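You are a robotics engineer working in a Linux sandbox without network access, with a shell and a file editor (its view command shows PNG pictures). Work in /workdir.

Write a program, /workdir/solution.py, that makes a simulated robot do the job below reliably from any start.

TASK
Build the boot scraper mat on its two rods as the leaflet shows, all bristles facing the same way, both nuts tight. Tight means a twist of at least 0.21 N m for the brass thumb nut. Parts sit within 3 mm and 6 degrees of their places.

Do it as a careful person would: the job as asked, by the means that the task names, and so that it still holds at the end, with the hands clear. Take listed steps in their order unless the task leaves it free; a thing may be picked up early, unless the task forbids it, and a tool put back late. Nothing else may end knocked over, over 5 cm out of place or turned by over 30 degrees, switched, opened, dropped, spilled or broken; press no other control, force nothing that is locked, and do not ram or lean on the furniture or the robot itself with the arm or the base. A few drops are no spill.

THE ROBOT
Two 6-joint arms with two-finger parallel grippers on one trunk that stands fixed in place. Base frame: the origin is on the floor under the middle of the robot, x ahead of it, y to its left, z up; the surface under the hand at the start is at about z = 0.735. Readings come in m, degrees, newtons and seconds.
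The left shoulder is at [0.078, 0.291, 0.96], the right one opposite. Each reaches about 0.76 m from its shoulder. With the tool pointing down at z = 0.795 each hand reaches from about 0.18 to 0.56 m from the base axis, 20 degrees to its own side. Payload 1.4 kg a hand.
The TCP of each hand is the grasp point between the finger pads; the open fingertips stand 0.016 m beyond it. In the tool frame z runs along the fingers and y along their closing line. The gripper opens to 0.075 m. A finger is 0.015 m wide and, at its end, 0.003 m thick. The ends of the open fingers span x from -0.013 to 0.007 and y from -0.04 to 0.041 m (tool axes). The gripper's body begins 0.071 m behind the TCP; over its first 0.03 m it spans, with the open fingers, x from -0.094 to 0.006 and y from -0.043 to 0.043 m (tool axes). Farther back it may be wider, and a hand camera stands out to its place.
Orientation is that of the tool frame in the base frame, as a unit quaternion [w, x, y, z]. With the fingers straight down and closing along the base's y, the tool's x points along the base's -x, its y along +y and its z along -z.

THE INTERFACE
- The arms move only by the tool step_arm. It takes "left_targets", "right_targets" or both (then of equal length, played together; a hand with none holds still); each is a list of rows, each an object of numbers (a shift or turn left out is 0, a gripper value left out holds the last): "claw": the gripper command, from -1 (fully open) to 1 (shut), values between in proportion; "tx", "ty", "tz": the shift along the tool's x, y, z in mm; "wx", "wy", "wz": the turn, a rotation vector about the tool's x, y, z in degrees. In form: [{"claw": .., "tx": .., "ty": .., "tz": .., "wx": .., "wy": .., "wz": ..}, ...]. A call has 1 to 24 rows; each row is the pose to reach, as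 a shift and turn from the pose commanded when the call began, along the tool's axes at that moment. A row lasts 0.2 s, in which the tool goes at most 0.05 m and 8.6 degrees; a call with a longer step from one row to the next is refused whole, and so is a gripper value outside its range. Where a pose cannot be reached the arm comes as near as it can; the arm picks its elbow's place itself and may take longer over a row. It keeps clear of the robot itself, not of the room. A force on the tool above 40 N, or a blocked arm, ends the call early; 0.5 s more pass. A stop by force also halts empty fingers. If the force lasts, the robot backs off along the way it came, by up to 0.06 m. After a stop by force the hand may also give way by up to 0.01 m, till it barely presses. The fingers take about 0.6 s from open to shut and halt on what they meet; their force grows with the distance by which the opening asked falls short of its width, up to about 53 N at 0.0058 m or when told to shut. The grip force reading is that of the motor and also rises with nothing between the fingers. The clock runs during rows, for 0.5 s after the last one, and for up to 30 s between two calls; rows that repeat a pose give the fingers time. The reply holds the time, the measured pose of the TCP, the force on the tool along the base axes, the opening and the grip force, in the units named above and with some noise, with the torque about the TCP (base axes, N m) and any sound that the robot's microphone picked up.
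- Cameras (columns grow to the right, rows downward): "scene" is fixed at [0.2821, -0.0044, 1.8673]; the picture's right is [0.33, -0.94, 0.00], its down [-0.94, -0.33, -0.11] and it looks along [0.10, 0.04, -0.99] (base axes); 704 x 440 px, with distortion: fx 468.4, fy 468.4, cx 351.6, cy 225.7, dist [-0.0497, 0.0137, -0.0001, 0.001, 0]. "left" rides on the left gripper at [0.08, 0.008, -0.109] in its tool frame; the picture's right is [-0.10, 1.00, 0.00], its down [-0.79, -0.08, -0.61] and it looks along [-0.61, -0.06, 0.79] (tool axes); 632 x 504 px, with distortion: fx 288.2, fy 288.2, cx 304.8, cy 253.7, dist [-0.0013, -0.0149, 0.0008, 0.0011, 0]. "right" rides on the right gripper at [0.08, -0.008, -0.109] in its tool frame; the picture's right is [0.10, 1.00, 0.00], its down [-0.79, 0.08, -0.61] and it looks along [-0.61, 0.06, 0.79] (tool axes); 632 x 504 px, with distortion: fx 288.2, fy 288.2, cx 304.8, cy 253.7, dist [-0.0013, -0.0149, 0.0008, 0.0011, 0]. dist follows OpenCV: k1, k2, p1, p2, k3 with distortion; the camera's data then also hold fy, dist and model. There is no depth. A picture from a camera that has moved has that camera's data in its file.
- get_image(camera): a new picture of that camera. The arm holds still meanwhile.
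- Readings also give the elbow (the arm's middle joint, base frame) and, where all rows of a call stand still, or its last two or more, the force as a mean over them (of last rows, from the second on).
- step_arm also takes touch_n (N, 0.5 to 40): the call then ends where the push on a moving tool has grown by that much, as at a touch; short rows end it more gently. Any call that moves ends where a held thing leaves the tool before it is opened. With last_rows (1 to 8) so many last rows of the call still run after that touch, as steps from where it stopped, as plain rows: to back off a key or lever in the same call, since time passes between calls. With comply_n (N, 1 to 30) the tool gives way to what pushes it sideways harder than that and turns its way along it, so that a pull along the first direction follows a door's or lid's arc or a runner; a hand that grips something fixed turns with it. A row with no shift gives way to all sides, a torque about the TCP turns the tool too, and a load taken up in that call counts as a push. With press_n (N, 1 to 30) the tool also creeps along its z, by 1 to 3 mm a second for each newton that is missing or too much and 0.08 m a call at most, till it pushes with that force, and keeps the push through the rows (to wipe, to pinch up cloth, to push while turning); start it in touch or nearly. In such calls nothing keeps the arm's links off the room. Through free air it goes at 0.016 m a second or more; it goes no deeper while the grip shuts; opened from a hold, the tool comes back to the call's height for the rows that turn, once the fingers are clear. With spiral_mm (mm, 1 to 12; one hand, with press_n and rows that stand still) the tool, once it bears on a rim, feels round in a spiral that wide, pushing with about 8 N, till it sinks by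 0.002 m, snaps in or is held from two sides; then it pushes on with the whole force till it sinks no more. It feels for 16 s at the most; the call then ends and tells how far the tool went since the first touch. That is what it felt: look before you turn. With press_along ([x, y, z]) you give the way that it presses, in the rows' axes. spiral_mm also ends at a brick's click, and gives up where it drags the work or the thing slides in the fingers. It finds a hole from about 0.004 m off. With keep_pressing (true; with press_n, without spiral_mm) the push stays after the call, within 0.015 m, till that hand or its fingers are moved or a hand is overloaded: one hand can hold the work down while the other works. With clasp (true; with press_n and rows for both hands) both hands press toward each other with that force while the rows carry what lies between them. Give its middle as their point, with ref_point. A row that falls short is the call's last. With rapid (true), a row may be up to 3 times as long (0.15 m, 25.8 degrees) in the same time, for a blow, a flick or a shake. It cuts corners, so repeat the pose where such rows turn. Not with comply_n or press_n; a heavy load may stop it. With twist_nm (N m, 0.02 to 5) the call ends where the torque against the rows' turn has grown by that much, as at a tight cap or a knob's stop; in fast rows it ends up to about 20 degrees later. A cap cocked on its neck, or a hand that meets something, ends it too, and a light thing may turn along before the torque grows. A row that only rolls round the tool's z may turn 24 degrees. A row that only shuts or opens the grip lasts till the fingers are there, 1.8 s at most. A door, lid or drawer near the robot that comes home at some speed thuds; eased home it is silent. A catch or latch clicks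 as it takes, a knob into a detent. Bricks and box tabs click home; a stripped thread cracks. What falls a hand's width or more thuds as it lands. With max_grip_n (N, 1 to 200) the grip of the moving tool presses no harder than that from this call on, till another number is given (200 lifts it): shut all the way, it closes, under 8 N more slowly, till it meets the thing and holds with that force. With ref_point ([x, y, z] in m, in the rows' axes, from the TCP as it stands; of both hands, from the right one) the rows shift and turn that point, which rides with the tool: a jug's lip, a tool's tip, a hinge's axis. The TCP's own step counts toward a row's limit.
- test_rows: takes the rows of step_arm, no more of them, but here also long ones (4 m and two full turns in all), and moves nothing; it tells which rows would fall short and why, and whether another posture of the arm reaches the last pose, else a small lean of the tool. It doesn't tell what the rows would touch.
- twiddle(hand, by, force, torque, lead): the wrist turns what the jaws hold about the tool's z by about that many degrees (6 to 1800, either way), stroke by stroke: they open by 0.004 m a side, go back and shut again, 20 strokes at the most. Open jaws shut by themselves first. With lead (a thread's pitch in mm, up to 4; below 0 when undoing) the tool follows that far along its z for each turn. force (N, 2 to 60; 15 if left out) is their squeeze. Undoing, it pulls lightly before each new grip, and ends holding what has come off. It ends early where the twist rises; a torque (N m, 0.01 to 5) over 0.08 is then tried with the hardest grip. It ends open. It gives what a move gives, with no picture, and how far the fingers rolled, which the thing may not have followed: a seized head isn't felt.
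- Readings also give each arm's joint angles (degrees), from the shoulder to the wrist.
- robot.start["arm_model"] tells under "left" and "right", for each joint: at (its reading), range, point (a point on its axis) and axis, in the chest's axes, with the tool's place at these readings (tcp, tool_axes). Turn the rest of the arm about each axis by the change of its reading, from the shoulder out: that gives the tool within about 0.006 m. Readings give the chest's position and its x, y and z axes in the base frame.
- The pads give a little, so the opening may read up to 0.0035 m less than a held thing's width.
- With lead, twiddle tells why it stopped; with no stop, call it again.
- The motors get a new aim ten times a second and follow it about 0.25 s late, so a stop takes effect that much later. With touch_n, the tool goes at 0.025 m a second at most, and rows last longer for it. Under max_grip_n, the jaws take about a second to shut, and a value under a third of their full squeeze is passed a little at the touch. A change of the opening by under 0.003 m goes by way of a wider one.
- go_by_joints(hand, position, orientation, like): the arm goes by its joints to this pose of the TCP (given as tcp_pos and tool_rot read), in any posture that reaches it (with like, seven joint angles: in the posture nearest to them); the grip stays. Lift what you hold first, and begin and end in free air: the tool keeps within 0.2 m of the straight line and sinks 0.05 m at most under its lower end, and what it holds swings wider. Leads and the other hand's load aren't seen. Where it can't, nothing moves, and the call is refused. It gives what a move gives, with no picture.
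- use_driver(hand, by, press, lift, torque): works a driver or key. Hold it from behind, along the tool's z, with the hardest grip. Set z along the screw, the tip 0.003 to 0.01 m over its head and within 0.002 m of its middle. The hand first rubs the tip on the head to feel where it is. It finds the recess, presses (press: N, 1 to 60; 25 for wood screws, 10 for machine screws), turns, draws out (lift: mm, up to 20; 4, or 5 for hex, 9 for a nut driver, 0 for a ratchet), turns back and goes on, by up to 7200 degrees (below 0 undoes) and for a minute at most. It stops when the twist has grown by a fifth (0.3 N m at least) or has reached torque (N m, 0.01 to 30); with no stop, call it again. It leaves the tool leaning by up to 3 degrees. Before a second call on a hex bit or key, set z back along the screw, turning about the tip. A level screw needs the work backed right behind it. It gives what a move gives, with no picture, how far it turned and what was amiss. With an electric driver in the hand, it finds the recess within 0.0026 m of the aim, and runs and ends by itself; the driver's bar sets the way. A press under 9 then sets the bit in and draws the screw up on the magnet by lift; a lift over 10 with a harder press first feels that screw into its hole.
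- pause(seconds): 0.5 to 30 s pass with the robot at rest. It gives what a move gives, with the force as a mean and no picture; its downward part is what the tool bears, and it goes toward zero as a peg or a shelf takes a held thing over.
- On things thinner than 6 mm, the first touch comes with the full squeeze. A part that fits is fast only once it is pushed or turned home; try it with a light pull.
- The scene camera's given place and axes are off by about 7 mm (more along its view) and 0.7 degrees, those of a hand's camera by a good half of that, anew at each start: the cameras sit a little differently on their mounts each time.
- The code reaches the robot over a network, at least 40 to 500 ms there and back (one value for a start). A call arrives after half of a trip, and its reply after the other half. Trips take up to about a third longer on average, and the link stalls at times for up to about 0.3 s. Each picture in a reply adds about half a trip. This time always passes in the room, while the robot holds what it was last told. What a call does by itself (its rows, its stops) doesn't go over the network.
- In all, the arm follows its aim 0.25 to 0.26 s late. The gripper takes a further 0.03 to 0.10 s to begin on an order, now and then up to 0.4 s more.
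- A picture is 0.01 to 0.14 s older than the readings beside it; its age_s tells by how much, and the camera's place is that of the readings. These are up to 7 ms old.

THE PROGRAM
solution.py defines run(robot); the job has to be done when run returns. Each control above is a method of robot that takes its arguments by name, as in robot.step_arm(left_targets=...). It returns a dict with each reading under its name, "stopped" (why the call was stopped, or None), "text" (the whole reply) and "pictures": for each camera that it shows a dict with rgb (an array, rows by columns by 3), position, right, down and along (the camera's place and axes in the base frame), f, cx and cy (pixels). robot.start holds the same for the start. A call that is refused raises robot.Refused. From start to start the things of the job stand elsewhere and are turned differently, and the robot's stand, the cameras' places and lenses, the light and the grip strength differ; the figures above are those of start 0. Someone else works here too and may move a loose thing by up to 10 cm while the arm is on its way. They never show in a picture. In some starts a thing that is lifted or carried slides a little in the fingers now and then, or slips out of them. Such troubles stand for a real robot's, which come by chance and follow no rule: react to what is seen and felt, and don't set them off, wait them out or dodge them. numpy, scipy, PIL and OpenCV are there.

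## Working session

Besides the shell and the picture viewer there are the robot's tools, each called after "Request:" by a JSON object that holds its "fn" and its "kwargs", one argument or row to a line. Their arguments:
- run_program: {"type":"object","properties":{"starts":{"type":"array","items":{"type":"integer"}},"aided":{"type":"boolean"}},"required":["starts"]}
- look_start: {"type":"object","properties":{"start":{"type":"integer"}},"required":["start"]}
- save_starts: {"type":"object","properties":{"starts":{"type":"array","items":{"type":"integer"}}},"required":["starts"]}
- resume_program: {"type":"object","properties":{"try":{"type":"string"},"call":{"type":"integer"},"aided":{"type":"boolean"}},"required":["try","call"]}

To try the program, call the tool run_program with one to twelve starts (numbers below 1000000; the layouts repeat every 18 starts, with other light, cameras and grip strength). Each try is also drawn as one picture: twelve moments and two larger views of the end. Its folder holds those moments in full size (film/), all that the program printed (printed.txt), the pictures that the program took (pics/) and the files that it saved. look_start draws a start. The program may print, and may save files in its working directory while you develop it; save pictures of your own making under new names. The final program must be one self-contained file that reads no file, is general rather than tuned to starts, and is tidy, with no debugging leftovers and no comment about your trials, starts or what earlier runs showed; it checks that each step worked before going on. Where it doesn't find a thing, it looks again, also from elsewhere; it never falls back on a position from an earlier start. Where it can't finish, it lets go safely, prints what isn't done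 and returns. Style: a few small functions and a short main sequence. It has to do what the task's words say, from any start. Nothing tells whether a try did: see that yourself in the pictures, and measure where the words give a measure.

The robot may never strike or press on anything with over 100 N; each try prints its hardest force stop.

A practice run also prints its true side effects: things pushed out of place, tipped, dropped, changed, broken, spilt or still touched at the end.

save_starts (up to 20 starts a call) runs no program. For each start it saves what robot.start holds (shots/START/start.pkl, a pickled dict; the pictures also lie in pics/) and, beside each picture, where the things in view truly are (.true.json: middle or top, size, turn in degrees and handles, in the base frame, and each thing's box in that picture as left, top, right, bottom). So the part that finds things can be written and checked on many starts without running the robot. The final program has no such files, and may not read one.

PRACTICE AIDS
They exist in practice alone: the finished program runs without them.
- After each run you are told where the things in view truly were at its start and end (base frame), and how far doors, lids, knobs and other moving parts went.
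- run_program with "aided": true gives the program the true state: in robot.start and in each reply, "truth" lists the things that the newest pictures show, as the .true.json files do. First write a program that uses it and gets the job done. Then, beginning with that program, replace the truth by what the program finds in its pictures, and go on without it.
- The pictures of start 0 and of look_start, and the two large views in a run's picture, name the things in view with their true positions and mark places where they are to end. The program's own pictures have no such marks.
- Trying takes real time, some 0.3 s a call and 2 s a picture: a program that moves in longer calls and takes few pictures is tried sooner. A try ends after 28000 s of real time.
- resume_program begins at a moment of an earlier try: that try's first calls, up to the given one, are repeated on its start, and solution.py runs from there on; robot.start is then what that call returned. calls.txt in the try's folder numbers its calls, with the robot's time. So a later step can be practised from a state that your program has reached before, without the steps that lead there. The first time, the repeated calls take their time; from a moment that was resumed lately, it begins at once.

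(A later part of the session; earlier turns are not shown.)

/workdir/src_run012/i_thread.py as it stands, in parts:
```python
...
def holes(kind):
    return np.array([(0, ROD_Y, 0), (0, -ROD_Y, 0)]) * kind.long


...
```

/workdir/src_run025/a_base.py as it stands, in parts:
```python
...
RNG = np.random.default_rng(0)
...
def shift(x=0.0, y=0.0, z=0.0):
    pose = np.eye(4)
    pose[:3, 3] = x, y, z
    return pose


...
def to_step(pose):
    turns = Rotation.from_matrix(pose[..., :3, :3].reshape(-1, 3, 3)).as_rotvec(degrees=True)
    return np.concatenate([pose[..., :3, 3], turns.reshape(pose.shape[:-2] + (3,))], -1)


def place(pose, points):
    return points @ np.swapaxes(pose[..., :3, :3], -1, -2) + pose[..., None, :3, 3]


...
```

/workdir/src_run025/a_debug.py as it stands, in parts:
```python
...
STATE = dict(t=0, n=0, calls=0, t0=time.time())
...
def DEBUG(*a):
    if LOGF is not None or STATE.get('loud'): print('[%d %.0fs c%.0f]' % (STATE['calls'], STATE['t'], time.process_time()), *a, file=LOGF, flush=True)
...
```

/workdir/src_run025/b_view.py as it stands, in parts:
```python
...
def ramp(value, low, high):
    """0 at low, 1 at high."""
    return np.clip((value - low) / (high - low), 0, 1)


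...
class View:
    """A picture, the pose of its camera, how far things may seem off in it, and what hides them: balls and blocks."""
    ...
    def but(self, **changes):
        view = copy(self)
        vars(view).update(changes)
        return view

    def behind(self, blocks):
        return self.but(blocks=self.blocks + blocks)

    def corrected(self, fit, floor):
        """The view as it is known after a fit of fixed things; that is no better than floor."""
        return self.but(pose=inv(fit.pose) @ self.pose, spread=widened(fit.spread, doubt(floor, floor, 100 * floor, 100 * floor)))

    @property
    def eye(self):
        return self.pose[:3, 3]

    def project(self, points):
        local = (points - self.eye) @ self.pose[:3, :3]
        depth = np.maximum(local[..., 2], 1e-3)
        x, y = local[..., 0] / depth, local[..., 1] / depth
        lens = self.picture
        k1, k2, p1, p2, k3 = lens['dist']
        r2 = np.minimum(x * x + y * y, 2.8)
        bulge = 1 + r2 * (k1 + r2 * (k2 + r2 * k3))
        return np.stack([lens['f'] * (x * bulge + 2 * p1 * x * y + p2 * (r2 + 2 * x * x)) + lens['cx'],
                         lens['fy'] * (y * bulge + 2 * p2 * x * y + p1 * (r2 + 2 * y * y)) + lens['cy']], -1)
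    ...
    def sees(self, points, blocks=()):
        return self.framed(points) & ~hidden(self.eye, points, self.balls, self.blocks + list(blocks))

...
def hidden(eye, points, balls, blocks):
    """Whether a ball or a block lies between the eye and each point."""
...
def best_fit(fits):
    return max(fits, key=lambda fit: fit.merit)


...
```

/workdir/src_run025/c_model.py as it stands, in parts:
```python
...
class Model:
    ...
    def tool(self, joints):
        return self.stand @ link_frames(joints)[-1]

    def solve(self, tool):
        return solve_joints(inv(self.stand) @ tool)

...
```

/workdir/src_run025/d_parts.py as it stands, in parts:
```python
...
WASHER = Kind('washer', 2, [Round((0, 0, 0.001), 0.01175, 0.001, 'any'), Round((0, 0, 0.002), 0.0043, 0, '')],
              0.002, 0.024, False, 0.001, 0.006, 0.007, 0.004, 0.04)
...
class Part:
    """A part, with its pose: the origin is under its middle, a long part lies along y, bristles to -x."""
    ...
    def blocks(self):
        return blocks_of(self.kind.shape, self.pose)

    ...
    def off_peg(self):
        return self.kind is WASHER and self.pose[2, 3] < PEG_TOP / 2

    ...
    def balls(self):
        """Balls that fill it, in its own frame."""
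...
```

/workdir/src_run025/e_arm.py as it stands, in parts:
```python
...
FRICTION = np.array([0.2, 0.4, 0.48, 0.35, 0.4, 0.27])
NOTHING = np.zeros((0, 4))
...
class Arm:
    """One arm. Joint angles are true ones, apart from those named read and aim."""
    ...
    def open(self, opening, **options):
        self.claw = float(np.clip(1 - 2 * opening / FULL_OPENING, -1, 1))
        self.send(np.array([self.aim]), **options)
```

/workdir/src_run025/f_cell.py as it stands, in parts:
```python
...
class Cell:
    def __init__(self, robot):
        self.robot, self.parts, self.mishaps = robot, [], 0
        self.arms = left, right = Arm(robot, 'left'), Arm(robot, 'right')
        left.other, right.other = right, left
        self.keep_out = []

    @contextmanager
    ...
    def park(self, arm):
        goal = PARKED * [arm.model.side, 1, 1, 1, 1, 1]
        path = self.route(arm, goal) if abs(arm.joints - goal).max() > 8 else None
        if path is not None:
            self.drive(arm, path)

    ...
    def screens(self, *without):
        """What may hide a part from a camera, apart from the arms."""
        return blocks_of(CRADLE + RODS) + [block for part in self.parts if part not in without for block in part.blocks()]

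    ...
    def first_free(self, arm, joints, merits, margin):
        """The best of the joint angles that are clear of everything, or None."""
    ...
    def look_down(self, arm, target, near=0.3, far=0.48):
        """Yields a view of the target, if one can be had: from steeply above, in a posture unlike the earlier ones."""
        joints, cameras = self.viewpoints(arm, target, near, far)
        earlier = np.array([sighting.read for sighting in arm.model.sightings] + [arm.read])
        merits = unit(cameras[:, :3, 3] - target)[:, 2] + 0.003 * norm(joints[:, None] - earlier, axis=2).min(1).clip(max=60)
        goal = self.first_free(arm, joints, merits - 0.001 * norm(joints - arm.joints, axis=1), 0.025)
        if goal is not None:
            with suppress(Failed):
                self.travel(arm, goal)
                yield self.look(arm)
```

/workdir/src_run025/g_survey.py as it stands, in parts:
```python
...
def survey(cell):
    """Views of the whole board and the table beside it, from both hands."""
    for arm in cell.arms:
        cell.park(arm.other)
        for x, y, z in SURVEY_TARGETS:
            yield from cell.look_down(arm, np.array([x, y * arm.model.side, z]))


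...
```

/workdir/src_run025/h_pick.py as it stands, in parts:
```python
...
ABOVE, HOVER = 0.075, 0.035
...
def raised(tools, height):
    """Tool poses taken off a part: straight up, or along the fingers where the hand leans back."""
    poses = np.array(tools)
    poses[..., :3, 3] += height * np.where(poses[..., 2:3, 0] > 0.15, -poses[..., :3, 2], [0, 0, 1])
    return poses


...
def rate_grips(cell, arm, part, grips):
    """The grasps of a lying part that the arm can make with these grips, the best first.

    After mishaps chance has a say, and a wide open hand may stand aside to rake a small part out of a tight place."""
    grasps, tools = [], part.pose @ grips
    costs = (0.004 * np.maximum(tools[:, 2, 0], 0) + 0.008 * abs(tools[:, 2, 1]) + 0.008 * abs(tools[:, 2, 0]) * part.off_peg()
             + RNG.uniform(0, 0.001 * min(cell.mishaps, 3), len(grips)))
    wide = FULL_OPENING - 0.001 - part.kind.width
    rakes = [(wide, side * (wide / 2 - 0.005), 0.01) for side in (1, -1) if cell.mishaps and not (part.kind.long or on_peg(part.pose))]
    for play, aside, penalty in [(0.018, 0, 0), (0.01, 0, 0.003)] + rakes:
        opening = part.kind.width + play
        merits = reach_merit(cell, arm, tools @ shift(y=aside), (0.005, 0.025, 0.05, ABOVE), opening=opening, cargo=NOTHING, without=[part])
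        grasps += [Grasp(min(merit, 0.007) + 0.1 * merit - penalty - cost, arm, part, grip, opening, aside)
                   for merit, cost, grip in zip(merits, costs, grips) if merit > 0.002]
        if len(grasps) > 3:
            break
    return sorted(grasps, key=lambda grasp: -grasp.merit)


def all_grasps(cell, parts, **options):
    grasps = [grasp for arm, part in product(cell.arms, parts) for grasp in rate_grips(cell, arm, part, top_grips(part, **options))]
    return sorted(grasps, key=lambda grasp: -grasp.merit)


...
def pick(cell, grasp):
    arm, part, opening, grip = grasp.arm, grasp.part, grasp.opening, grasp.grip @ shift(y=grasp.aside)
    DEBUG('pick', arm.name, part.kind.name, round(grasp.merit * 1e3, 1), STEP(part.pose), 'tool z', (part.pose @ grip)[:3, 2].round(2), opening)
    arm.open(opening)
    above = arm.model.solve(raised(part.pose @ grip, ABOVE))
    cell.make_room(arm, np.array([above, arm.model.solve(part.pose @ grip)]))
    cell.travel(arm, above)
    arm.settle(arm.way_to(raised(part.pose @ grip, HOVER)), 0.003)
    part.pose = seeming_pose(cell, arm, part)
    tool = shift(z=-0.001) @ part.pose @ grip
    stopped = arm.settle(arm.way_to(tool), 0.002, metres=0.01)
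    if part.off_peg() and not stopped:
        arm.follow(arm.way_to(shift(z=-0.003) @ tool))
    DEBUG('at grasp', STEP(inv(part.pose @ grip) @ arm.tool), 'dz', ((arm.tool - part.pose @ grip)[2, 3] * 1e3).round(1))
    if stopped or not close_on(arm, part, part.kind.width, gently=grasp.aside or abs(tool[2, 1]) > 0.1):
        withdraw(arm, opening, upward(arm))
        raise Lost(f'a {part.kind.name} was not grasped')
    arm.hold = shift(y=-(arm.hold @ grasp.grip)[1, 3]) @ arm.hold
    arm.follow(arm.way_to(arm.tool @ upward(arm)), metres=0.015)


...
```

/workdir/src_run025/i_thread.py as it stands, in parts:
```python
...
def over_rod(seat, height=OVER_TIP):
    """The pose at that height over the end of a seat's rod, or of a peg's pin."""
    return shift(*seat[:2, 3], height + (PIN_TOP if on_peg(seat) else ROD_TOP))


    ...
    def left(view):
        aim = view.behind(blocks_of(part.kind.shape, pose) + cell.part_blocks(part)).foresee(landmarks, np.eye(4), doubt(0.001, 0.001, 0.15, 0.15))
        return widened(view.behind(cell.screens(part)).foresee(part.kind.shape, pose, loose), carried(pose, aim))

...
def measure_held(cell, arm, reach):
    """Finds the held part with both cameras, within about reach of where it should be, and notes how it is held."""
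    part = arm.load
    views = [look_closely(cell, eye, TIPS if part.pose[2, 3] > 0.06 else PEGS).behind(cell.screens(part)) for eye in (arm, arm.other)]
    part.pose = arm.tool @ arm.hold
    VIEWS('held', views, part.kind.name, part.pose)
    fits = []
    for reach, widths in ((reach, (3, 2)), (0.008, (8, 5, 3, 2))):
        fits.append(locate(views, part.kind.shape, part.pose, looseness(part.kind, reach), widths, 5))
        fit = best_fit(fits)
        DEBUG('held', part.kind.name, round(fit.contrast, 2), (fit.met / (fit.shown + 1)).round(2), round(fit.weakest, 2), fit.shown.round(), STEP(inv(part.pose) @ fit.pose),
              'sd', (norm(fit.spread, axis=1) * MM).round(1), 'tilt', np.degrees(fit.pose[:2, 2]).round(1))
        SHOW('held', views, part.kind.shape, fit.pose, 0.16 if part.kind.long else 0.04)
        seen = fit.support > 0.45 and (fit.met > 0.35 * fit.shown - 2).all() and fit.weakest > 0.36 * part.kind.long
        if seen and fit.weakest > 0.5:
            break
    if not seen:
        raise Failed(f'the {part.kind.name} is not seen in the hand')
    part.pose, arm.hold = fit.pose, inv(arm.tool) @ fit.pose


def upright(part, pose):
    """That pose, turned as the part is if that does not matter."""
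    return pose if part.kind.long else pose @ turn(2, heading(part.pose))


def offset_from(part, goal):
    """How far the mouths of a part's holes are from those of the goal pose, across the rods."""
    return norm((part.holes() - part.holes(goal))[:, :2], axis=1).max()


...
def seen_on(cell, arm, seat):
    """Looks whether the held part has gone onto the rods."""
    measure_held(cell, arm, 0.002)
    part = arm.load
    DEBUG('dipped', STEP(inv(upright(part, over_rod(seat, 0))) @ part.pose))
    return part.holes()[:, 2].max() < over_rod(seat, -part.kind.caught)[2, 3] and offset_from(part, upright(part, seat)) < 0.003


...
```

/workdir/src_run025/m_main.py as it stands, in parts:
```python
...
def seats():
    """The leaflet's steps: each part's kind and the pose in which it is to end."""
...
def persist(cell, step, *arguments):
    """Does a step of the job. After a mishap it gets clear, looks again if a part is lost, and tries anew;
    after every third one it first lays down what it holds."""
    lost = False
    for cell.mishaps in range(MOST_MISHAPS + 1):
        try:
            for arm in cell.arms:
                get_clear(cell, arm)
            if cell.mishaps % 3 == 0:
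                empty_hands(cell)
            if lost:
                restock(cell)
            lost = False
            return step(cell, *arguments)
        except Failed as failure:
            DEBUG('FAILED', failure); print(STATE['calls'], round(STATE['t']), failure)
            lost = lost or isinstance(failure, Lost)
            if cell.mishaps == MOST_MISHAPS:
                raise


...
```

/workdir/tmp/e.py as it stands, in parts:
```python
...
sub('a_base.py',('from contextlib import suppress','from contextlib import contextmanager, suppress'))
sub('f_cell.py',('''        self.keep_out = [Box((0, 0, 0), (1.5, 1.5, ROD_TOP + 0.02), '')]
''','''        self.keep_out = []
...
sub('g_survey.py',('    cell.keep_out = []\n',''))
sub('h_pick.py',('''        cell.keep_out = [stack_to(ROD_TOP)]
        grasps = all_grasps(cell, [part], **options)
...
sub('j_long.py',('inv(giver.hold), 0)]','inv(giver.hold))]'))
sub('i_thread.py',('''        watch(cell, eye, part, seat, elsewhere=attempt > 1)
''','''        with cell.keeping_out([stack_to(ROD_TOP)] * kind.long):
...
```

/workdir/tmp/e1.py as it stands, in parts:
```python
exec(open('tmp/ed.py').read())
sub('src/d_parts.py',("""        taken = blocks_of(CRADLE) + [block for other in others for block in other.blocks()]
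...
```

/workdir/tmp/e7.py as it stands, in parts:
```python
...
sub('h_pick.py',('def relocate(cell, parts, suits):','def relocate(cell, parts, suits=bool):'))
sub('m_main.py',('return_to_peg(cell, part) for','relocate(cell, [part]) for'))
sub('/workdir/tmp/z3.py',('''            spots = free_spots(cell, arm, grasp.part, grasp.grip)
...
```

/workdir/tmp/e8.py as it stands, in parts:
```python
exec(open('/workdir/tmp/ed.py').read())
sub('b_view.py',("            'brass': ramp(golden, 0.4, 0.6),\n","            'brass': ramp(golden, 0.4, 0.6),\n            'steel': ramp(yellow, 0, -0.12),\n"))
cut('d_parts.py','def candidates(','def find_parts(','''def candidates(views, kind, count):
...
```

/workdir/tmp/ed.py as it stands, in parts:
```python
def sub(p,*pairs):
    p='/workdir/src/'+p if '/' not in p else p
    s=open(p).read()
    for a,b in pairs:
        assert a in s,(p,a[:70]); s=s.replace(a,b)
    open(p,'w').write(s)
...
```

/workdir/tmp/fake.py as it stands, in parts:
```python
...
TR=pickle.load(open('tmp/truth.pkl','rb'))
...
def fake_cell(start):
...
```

View /workdir/tmp/a.png

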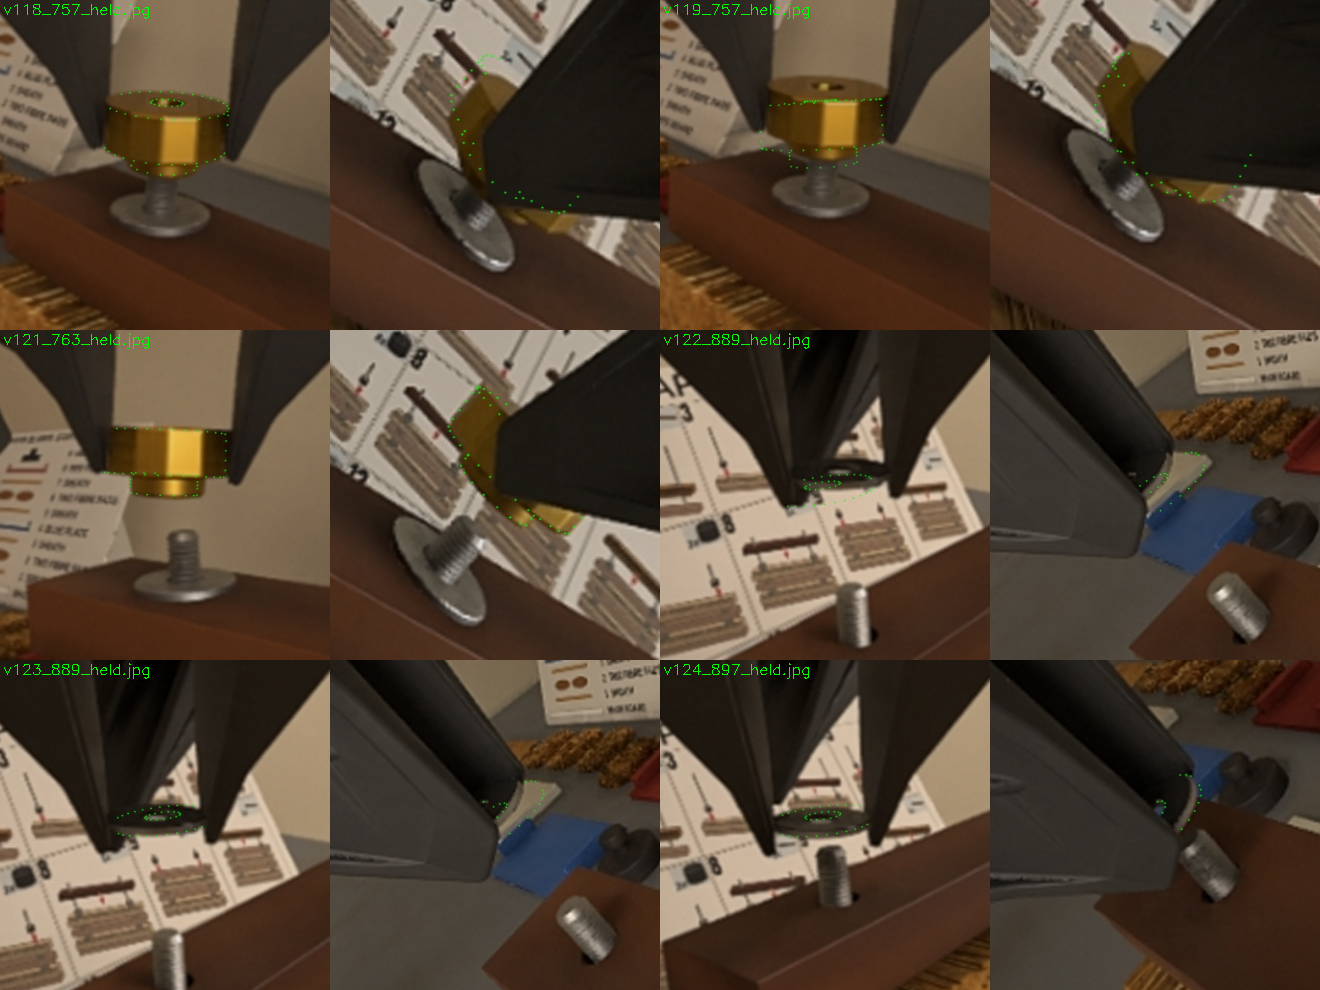

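```bash
cd /workdir && for x in 025_start77:95 025_start87:71 025_start84:777 021_start70:660; do d=${x%:*}; n=${x#*:}; echo == $x; awk -F'[][ ]' -v n=$n '$2>=n-3 && $2<=n+4' runs/$d/debug.txt | grep -v "show\|settle" | cut -c1-170 | head -16; done
```

```text
== 025_start77:95
[92 202s c53]    send r 9  err [ -3.4  -4.5 -17.2] F [0.2, -0.1, -1.4] M [0.0, -0.08, 0.03] w 0.0451 
[92 202s c53] meeting right [ -5.  -55.5  21.  110.3 110.4 -29.2] 0 [ -9.    1.   11.  -66.8  72.9 -72.9] 8 [-74.4 -40.  156.2  18.6   0.6  -0.7]
[93 209s c54]    send r 24  err [-3.1 -1.8  2.6] F [-0.4, -1.5, -0.9] M [-0.06, 0.0, 0.0] w 0.0451 
[94 210s c54]    send r 4  err [-0.2 -2.   1.1] F [0.4, 0.3, -1.2] M [-0.1, 0.02, 0.03] w 0.0451 
[95 211s c54]    send l 1  err [-0.1  0.1  0. ] F [-0.5, 0.8, 0.3] M [0.01, 0.0, 0.02] w 0.0549 
[95 211s c60] FAILED no free way for the left arm
[95 211s c61] meeting right [ -5.  -55.5  21.  110.3 110.4 -29.2] 0 [ -9.    1.   11.  -66.8  72.9 -72.9] 9 [-147.6  233.5  104.8   31.2   -8.2 -103.6]
[96 224s c61]    send r 24  err [ 3.  -0.6  2.5] F [0.1, 0.2, -1.3] M [0.03, -0.04, -0.01] w 0.0451 
[97 229s c61]    send r 23  err [-1.1 -4.5 -0.7] F [-0.5, -0.5, -0.7] M [0.06, 0.07, -0.02] w 0.0451 
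[98 229s c61]    send l 1  err [-0.1  0.1  0.1] F [-0.7, 1.0, 0.0] M [0.0, -0.02, 0.02] w 0.0549 
[99 234s c61]    send l 19  err [0.  2.4 0.3] F [-0.7, 0.1, 0.8] M [0.03, 0.0, -0.01] w 0.0549 
== 025_start87:71
[68 159s c49]    send r 9  err [ -5.5  -7.2 -19. ] F [-0.5, -0.3, -2.1] M [0.0, 0.09, 0.03] w 0.0446 
[68 159s c49] meeting right [ -5.   84.3  19.8 110.7 110.  -29.4] 0 [-7.5  5.5 11.  80.9 46.7 46.7] 1 [-33.1  54.1 115.6   4.7  -4.9  42.2]
[69 165s c50]    send r 24  err [-6.3 -1.4 -2.7] F [-1.6, 0.3, -1.6] M [0.07, 0.09, 0.01] w 0.0446 
[70 166s c50]    send r 1  err [-5.6  0.4 -2.9] F [-1.1, -0.2, -1.9] M [0.03, 0.1, 0.0] w 0.0446 
[71 167s c50]    send l 1  err [0.8 0.6 0.4] F [-0.3, 0.1, 0.5] M [-0.01, 0.0, -0.02] w 0.0547 
[71 167s c56] FAILED no free way for the left arm
[71 167s c57] meeting right [ -5.   84.3  19.8 110.7 110.  -29.4] 0 [ -8.6  -2.8  11.  -75.7  58.1 -58.1] 14 [-201.4  158.3   83.5   70.2   -6.8 -135.7]
[72 180s c58]    send r 24  err [-4.  -4.6 -3.5] F [0.0, 0.0, -0.6] M [-0.11, 0.05, 0.03] w 0.0446 
[73 182s c58]    send r 8  err [-2.7 -7.  -6.8] F [0.3, 0.0, -1.5] M [-0.12, -0.04, -0.04] w 0.0446 
[74 183s c58]    send l 1  err [0.8 0.5 0.3] F [1.1, 0.4, -0.2] M [0.0, 0.0, 0.01] w 0.0547 
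[75 188s c58]    send l 20  err [0.1 3.3 2.1] F [-0.9, -0.7, 0.4] M [0.0, -0.03, -0.01] w 0.0547 
== 025_start84:777
[774 1785s c395]    send r 1 {'max_grip_n': 200} err [-2.2 -0.7  5.2] F [-0.9, -0.3, 0.8] M [-0.03, 0.11, 0.01] w 0.0449 
[774 1785s c395] closed bristle bar 0.0449 58.7
[775 1788s c395]    send r 9  err [ -4.4  -4.4 -17.5] F [0.6, 1.1, -1.0] M [-0.03, -0.07, -0.01] w 0.0449 
[775 1788s c395] meeting right [  -5.    77.3   23.2 -109.9  109.8   30.5] 0 [-8.8  1.9 11.  73.7 61.9 61.9] 9 [-74.3 211.8 137.6   4.6  13.6  -3.4]
[776 1792s c395]    send r 17  err [ -1.2  -2.7 -12.5] F [0.3, 0.2, -2.0] M [0.11, -0.08, -0.04] w 0.0449 
[777 1794s c395]    send l 1  err [0.4 1.3 1.5] F [-0.2, 1.1, -0.2] M [0.03, 0.0, 0.01] w 0.055 
[777 1794s c401] FAILED no free way for the left arm
[777 1794s c401] meeting right [  -5.    77.3   23.2 -109.9  109.8   30.5] 0 [-8.8  1.9 11.  73.7 61.9 61.9] 4 [-140.   163.1  107.2   -3.2   39.2  -24.3]
[778 1802s c401]    send r 8  err [ 1.  -1.5 -8.3] F [0.6, 0.4, -0.9] M [0.1, -0.04, -0.04] w 0.0449 
[779 1803s c401]    send l 1  err [0.3 1.2 1.3] F [0.6, -0.3, 1.0] M [0.02, 0.0, 0.02] w 0.055 
[780 1803s c402] anchor left [-0.17  0.   -0.02  0.01  0.16 -0.1 ] None
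[781 1811s c402]    send l 24  err [0.3 0.3 3.7] F [0.7, -0.2, 0.7] M [0.06, 0.02, -0.04] w 0.055 
== 021_start70:660
[657 1242s c238]    send l 9  err [ 2.1 -0.8 -8.9] F [-0.7, -0.4, -1.3] M [0.03, -0.1, 0.01] w 0.0453  stops so far: 2, the hardest at 40 N
[657 1242s c238] meeting left [  -5.    60.    19.7 -126.9  127.1   -0.1] 0 [-8.8  1.9 11.  73.7 61.9 61.9] 22 [  8.9 291.7 158.1  -1.3  -5.2   6.4]
[658 1246s c238]    send r 16  err [ 4.3 -1.6  1.6] F [1.1, -0.9, 0.4] M [-0.02, -0.01, -0.01] w 0.0395  stops so far: 2, the hardest at 40 N
[659 1251s c238]    send l 20  err [ 1.4  3.6 -5. ] F [0.4, 0.0, -1.7] M [0.06, 0.01, 0.01] w 0.0453  stops so far: 2, the hardest at 40 N
[660 1252s c238]    send r 1  err [ 3.1 -0.6  1. ] F [0.6, 0.0, 0.4] M [0.04, -0.02, -0.02] w 0.0545  stops so far: 2, the hardest at 40 N
[660 1252s c243] FAILED no free way for the right arm
[660 1252s c243] meeting left [  -5.    60.    19.7 -126.9  127.1   -0.1] 0 [-8.8  1.9 11.  73.7 61.9 61.9] 36 [-25.7 252.1 157.3 -14.9   6.2  21.6]
[661 1259s c243]    send l 6  err [ 3.6  3.6 -3.2] F [0.3, 0.9, -1.4] M [0.13, -0.01, -0.02] w 0.0453  stops so far: 2, the hardest at 40 N
[662 1260s c243]    send r 1  err [ 3.  -0.5  0.9] F [0.4, -0.7, -0.4] M [0.01, 0.01, -0.02] w 0.0545  stops so far: 2, the hardest at 40 N
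[663 1266s c244]    send r 24  err [ -0.5  -0.5 -10.7] F [-0.7, 0.1, -0.5] M [0.03, -0.05, 0.0] w 0.0545  stops so far: 2, the hardest at 40 N
[664 1272s c244]    send r 24  err [1.7 1.2 6.5] F [-0.2, 0.2, 0.6] M [0.0, 0.02, 0.02] w 0.0545  stops so far: 2, the hardest at 40 N
```

```bash
cd /workdir && for x in 025_start76:130:235 025_start87:640:790; do IFS=: read d a b <<< "$x"; echo == $x; awk -F'[][ ]' -v a=$a -v b=$b '$2>=a && $2<=b' runs/$d/debug.txt | grep "dipped\|entered\|FAILED\|watch\|lowered\|meeting" | cut -c1-170 | head -40; done; grep -c dipped runs/025_start*/debug.txt
```

```text
== 025_start76:130:235
[131 292s c95] dipped [ 0.3  0.1 -1.2  0.  -2.  -0.3]
[135 300s c96] dipped [ 0.9  1.9 -1.   0.  -1.8 -0.3]
[150 315s c100] entered [ 1.1  1.7 -7.9 -0.7 -1.1  0.1]
[153 317s c101] dipped [ 1.2  1.6 -1.1 -0.1 -1.1 -0. ]
[157 325s c102] dipped [ 0.9  2.4 -1.  -0.1 -1.   0. ]
[168 337s c105] entered [ 0.6  0.8 -8.1 -0.2  0.1  0.2]
[171 338s c106] dipped [ 0.6 -0.  -1.3 -0.1 -2.   0.5]
[175 346s c107] dipped [ 1.3  2.9 -1.1 -0.  -1.9 -0.3]
[183 355s c110] entered [-0.6 -0.4 -7.9 -0.9 -0.2  0.1]
[186 357s c111] dipped [ 0.2 -0.4 -1.5 -0.  -2.2 -0.3]
[190 365s c112] dipped [ 0.9  1.1 -1.1 -0.1 -2.4 -0.2]
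[191 368s c112] FAILED the bristle bar does not go onto its rod
[196 372s c116] watch left 120 8 2.32 [0.05 0.25 0.14] [-20.  21. -23.  57. -49.  96.]
[204 384s c118] entered [ -0.5   0.1 -11.6  -1.    0.6  -0. ]
[207 386s c119] dipped [ -0.5  -0.8 -18.5  -0.3   0.4  -0. ]
[209 390s c119] lowered 0.135 [ -0.4   1.1 135.7   0.4  -0.1  -0.1]
[211 393s c124] watch right 120 249 2.82 [-0.03 -0.13  0.29] [ 31.  22.  -0.  69.  -1. -93.]
[227 430s c130] watch left 120 285 1.8 [-0.09  0.13  0.07] [-10.  34. -15.  48. -37. -42.]
== 025_start87:640:790
[649 1165s c246] watch left 114 3 2.46 [0.03 0.26 0.21] [-28.  28. -36.  50. -42. 103.]
[657 1181s c250] entered [-0.7 -1.3 -8.8 -0.5  0.8 -0.2]
[660 1182s c252] dipped [ 1.3 -2.8 -5.2  1.5 -4.3 -0.2]
[664 1192s c253] dipped [ -1.1  -3.5 -20.5  -0.3   1.3   0.1]
[674 1203s c256] entered [ 0.2 -0.1 -9.2 -0.5 -0.7 -0.2]
[677 1205s c258] dipped [ 0.2  1.4 -0.9 -0.2 -3.9  0.1]
[681 1214s c259] dipped [ 0.9  1.8 -1.1 -0.3 -3.4 -0.2]
[692 1226s c262] entered [ 1.3  0.3 -8.6 -0.3 -0.1 -0.3]
[695 1228s c264] dipped [ 1.8  1.5 -0.5 -0.1 -4.  -0.1]
[699 1237s c265] dipped [ 2.5  1.  -1.1 -0.4 -2.6 -0.1]
[710 1249s c268] entered [-0.3 -0.1 -9.  -0.4  1.5 -0.3]
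[713 1251s c270] dipped [-0.3 -0.1 -1.5 -0.4 -3.9  0.1]
[717 1260s c272] dipped [-0.6 -0.4 -1.5 -0.4 -3.  -0.7]
[718 1263s c272] FAILED the bristle bar does not go onto its rod
[721 1265s c274] watch left 118 371 2.61 [-0.06  0.25  0.23] [-39.   8.  -3.  18. -20.  92.]
[737 1284s c278] entered [ 0.4  0.6 -8.8 -0.4  0.3 -0. ]
[740 1286s c279] dipped [ 0.9  0.6 -1.3 -0.4 -2.1 -0. ]
[744 1294s c281] dipped [ 1.6  0.2 -1.1 -0.3 -2.4 -0.2]
[752 1304s c284] entered [ 0.1  0.6 -8.9 -0.6  0.6 -0. ]
[755 1306s c286] dipped [  0.1   2.  -15.    0.2   0.3   0. ]
[756 1309s c286] lowered 0.039 [-0.7  1.6 37.8  0.2  0.4  0.2]
[758 1312s c290] watch right 120 39 2.29 [-0.11 -0.13  0.15] [ -6.  43. -43.  79.  43.  -6.]
[770 1338s c291] meeting right [ -0.   64.5  19.7 110.3 110.6 -29.8] 180 [ -8.8   1.9   9.  -64.3  76.6 -76.6] 40 [-195.2  -56.1  104.1    2.9   24.3  -68.3]
runs/025_start72/debug.txt:21
runs/025_start73/debug.txt:22
runs/025_start76/debug.txt:26
runs/025_start77/debug.txt:27
runs/025_start81/debug.txt:24
runs/025_start83/debug.txt:23
runs/025_start84/debug.txt:25
runs/025_start85/debug.txt:18
runs/025_start86/debug.txt:21
runs/025_start87/debug.txt:55
```

```bash
cd /workdir && cat > tmp/e2.py <<'E'
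exec(open('tmp/ed.py').read())
sub('i_thread.py',("""        fit = best_fit(fits)
        DEBUG('held'""","""        fit = best_fit(fit for fit in fits if (fit.shares > fits[0].shares - 0.1).all())
        DEBUG('held'"""),
('''    """Finds the held part with both cameras, within about reach of where it should be, and notes how it is held."""''',
 '''    """Finds the held part with both cameras, within about reach of where it should be, and notes how it is held.

    A fit from farther off counts only if neither camera speaks against it."""'''),
("""        if seen and fit.weakest > 0.5:""","""        if seen and fit.weakest > 0.5 * part.kind.long:"""),
("""    return part.holes()[:, 2].max() < over_rod(seat, -part.kind.caught)[2, 3] and offset_from(part, upright(part, seat)) < 0.003""",
"""    deep = part.holes()[:, 2].max() < over_rod(seat, -part.kind.caught)[2, 3]
    return deep and offset_from(part, upright(part, seat)) < (0.006 if part.kind.long else 0.003)"""))
sub('b_view.py',("""    @property
    def merit(self):""","""    @property
    def shares(self):
        return self.met / (self.shown + 1)

    @property
    def merit(self):"""))
sub('f_cell.py',("""        self.robot, self.parts, self.mishaps = robot, [], 0
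""","""        self.robot, self.parts, self.keep_out = robot, [], []
        self.mishaps, self.tried = 0, []
"""),("""        left.other, right.other = right, left
        self.keep_out = []
""","""        left.other, right.other = right, left
"""),
('''if one can be had: from steeply above, in a posture unlike the earlier ones."""''','''if one can be had: past the stack, from steeply above, in a posture unlike the earlier ones."""'''),
("""        goal = self.first_free(arm, joints, merits - 0.001""","""        stack = [block for part in self.parts if part.placed for block in part.blocks()]
        merits -= sum(hidden(spot, cameras[:, :3, 3], NOTHING, stack) for spot in (target, target * [1, 0, 1])) * (target[0] > 0)
        goal = self.first_free(arm, joints, merits - 0.001"""))
sub('h_pick.py',("""    After mishaps chance has a say, and a wide open hand may stand aside to rake a small part out of a tight place.\"\"\"""",
"""    After mishaps, grasps unlike those just tried go first, and a wide open hand may stand aside to rake a small part
    out of a tight place.\"\"\""""),
("""    costs = (0.004 * np.maximum(tools[:, 2, 0], 0) + 0.008 * abs(tools[:, 2, 1]) + 0.008 * abs(tools[:, 2, 0]) * part.off_peg()
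             + RNG.uniform(0, 0.001 * min(cell.mishaps, 3), len(grips)))
""","""    costs = 0.004 * np.maximum(tools[:, 2, 0], 0) + 0.008 * abs(tools[:, 2, 1]) + 0.008 * abs(tools[:, 2, 0]) * part.off_peg()
    for tried in cell.tried * (cell.mishaps > 0):
        steps = to_step(inv(tried) @ tools)
        costs += 0.004 * ramp(norm(steps[:, 3:], axis=1), 60, 0) * (norm(steps[:, :3], axis=1) < 0.025)
"""),
("""    arm.open(opening)
    above = arm.model.solve(raised(part.pose @ grip, ABOVE))""","""    cell.tried.append(part.pose @ grip)
    arm.open(opening)
    above = arm.model.solve(raised(part.pose @ grip, ABOVE))"""))
sub('m_main.py',("""    lost = False
    for cell.mishaps""","""    lost, cell.tried = False, []
    for cell.mishaps"""))
E
python3 tmp/e2.py; cat tmp/fake.py | cut -c1-220
cat > tmp/t59.py <<'E'
from fake import *
import dev
Arm.anchor=lambda s:None; STATE["loud"]=False; dev.FRICTION[:]=0
for s in map(int,sys.argv[1:]):
    cell=fake_cell(s); cell.parts=[]; cell.tried=[]; cell.keep_out=[]
    for k,seat in list(seats())[:13]:
        p=Part(k,seat); p.placed=True; cell.parts.append(p)
    for a in cell.arms: a.view=View(cell.robot.start['pictures'][a.name],np.eye(4),np.full(3,140.)); cell.park(a)
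    def snap(self,arm): return arm.view.but(pose=arm.tool@arm.model.mount,balls=np.vstack([*arm.balls(),*arm.other.balls()]))
    Cell.snap=snap; Cell.look=snap
    V=list(survey(cell))
    P=np.array([(x,y,.001) for x in (.05,.075,.1,.12) for y in (-.15,-.1,-.05,0,.05,.1,.15)])
    n=sum(v.behind(cell.screens()).sees(P)&(norm(P-v.eye,axis=1)<.55) for v in V)
    cell.mishaps=1; G=[]
    for p in P:
        part=Part(WASHER,shift(*p[:2])); g=all_grasps(cell,[part]); G.append(g[0].merit*1e3 if g else -9)
    print(s,np.round(TR[s][:2],2),len(V),[v.eye.round(2) for v in V if 1][2::6]); print(np.c_[n.reshape(4,-1),np.round(G).reshape(4,-1)].astype(int),flush=True)
E
(OMP_NUM_THREADS=1 python3 tmp/t59.py 13 0 > tmp/o1 2>&1 & OMP_NUM_THREADS=1 python3 tmp/t59.py 3 15 7 > tmp/o2 2>&1; wait); cat tmp/o1 tmp/o2
```

```text
from dev import *
TR=pickle.load(open('tmp/truth.pkl','rb'))
class Fake:
    """kinematic stand-in: the arm is where it is told"""
    def __init__(s,start):
        s.Refused=KeyError; s.start=pickle.load(open(f'shots/{start}/start.pkl','rb')); s.pose={h:read_pose(s.start,h) for h in('left','right')}; s.w={'left':.075,'right':.075}; s.t=0; s.n=0; s.held={'left':0,'right':0}
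    def reply(s):
        r={'stopped':None,'text':'','t':s.t}
        for h,T in s.pose.items(): r.update({h+'_tcp_pos':T[:3,3],h+'_tool_rot':np.roll(Rotation.from_matrix(T[:3,:3]).as_quat(),1),h+'_grip_width':s.w[h],h+'_contact_force':[0,0,0]})
        return r
    def step_arm(s,**k):
        for h in s.pose:
            rows=k.get(h+'_targets')
            if rows:
                assert len(rows)<=24
                P=to_pose([[0]*6]+[[r[x]/(1e3 if x[0]=='t' else 1) for x in ROW_KEYS] for r in rows]); d=to_step(inv(P[:-1])@P[1:])
                assert norm(d[:,:3],axis=1).max()<.05 and norm(d[:,3:],axis=1).max()<8.6,d
                s.pose[h]=s.pose[h]@P[-1]; s.w[h]=max(.0375*(1-rows[-1]['claw']),s.held[h]); s.t+=.2*len(rows)+.6; s.n+=1
        return s.reply()
def fake_cell(start):
    robot=Fake(start); cell=Cell(robot); x0,y0,ts=TR[start]
    for a in cell.arms: a.model.fixture=shift(x0,y0,.747); a.model.place_robot()
    K={'bar':BAR,'slat':SLAT,'spacer':SPACER,'washer':WASHER}
    for t in ts:
        k=K[t['name'].split()[-1]]; T=shift(t['centre'][0]-x0,t['centre'][1]-y0)@turn(2,t['yaw']+90)@shift(.005*(k is BAR))
        cell.parts.append(Part(k,resting(k,T)))
    return cell
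13 [ 0.43 -0.08] 12 [array([0.01, 0.14, 0.39]), array([ 0.02, -0.11,  0.37])]
[[ 2  2  2  3  2  2  3  6 -9 -9 -9 -9 -9  3]
 [ 4  4  5  6  5  5  5  4  5  3  5  4  4  4]
 [ 3  3  4  6  5  5  6  2  1  1  1  1  1  1]
 [ 3  4  5  6  5  5  6  1  0 -2 -1 -2  0  1]]
0 [ 0.48 -0.04] 12 [array([-0.03,  0.14,  0.42]), array([-0.01, -0.1 ,  0.42])]
[[  3   2   2   2   2   1   3   5  -9  -9  -9  -9  -9   5]
 [  3   2   3   3   3   2   3   5   2   3   1   1   3   3]
 [  5   4   5   5   5   4   5   1   1   1   1   1   1   1]
 [  5   4   5   5   5   5   5   1   0  -2 -12  -2   0   1]]
3 [ 0.58 -0.04] 12 [array([-0.02,  0.32,  0.34]), array([ 0.02, -0.24,  0.35])]
[[  3   2   2   2   5   4   5  -2  -9  -9  -9  -9  -9  -9]
 [  3   2   3   4   5   5   5   1  -9  -9  -9  -9  -9   1]
 [  4   2   4   4   5   5   5   1 -13  -9  -9  -9  -9   1]
 [  4   3   4   6   6   5   6   1  -9  -9  -9  -9  -9  -2]]
15 [ 0.53 -0.18] 12 [array([0.03, 0.26, 0.35]), array([-0.  , -0.21,  0.38])]
[[ 5  4  4  3  4  3  3  3 -9 -9 -9 -9 -9 -9]
 [ 4  3  4  5  5  4  4  3 -1 -2 -2 -2 -2  1]
 [ 4  4  5  6  6  4  4  1  1  1  1  1  0  1]
 [ 5  5  6  5  6  4  4  1  0 -3 -2 -2 -2 -9]]
7 [ 0.38 -0.08] 12 [array([0.05, 0.13, 0.3 ]), array([ 0.01, -0.08,  0.33])]
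[[ 2  2  2  1  2  3  4  5 -9 -9 -9 -9 -9  3]
 [ 2  3  3  3  3  4  5  4  4  5  5  5  5  5]
 [ 3  4  4  5  5  5  5  2  1  1  1  3  1  1]
 [ 5  5  5  6  6  5  6  1  0 -1 -1 -1  0  1]]
```

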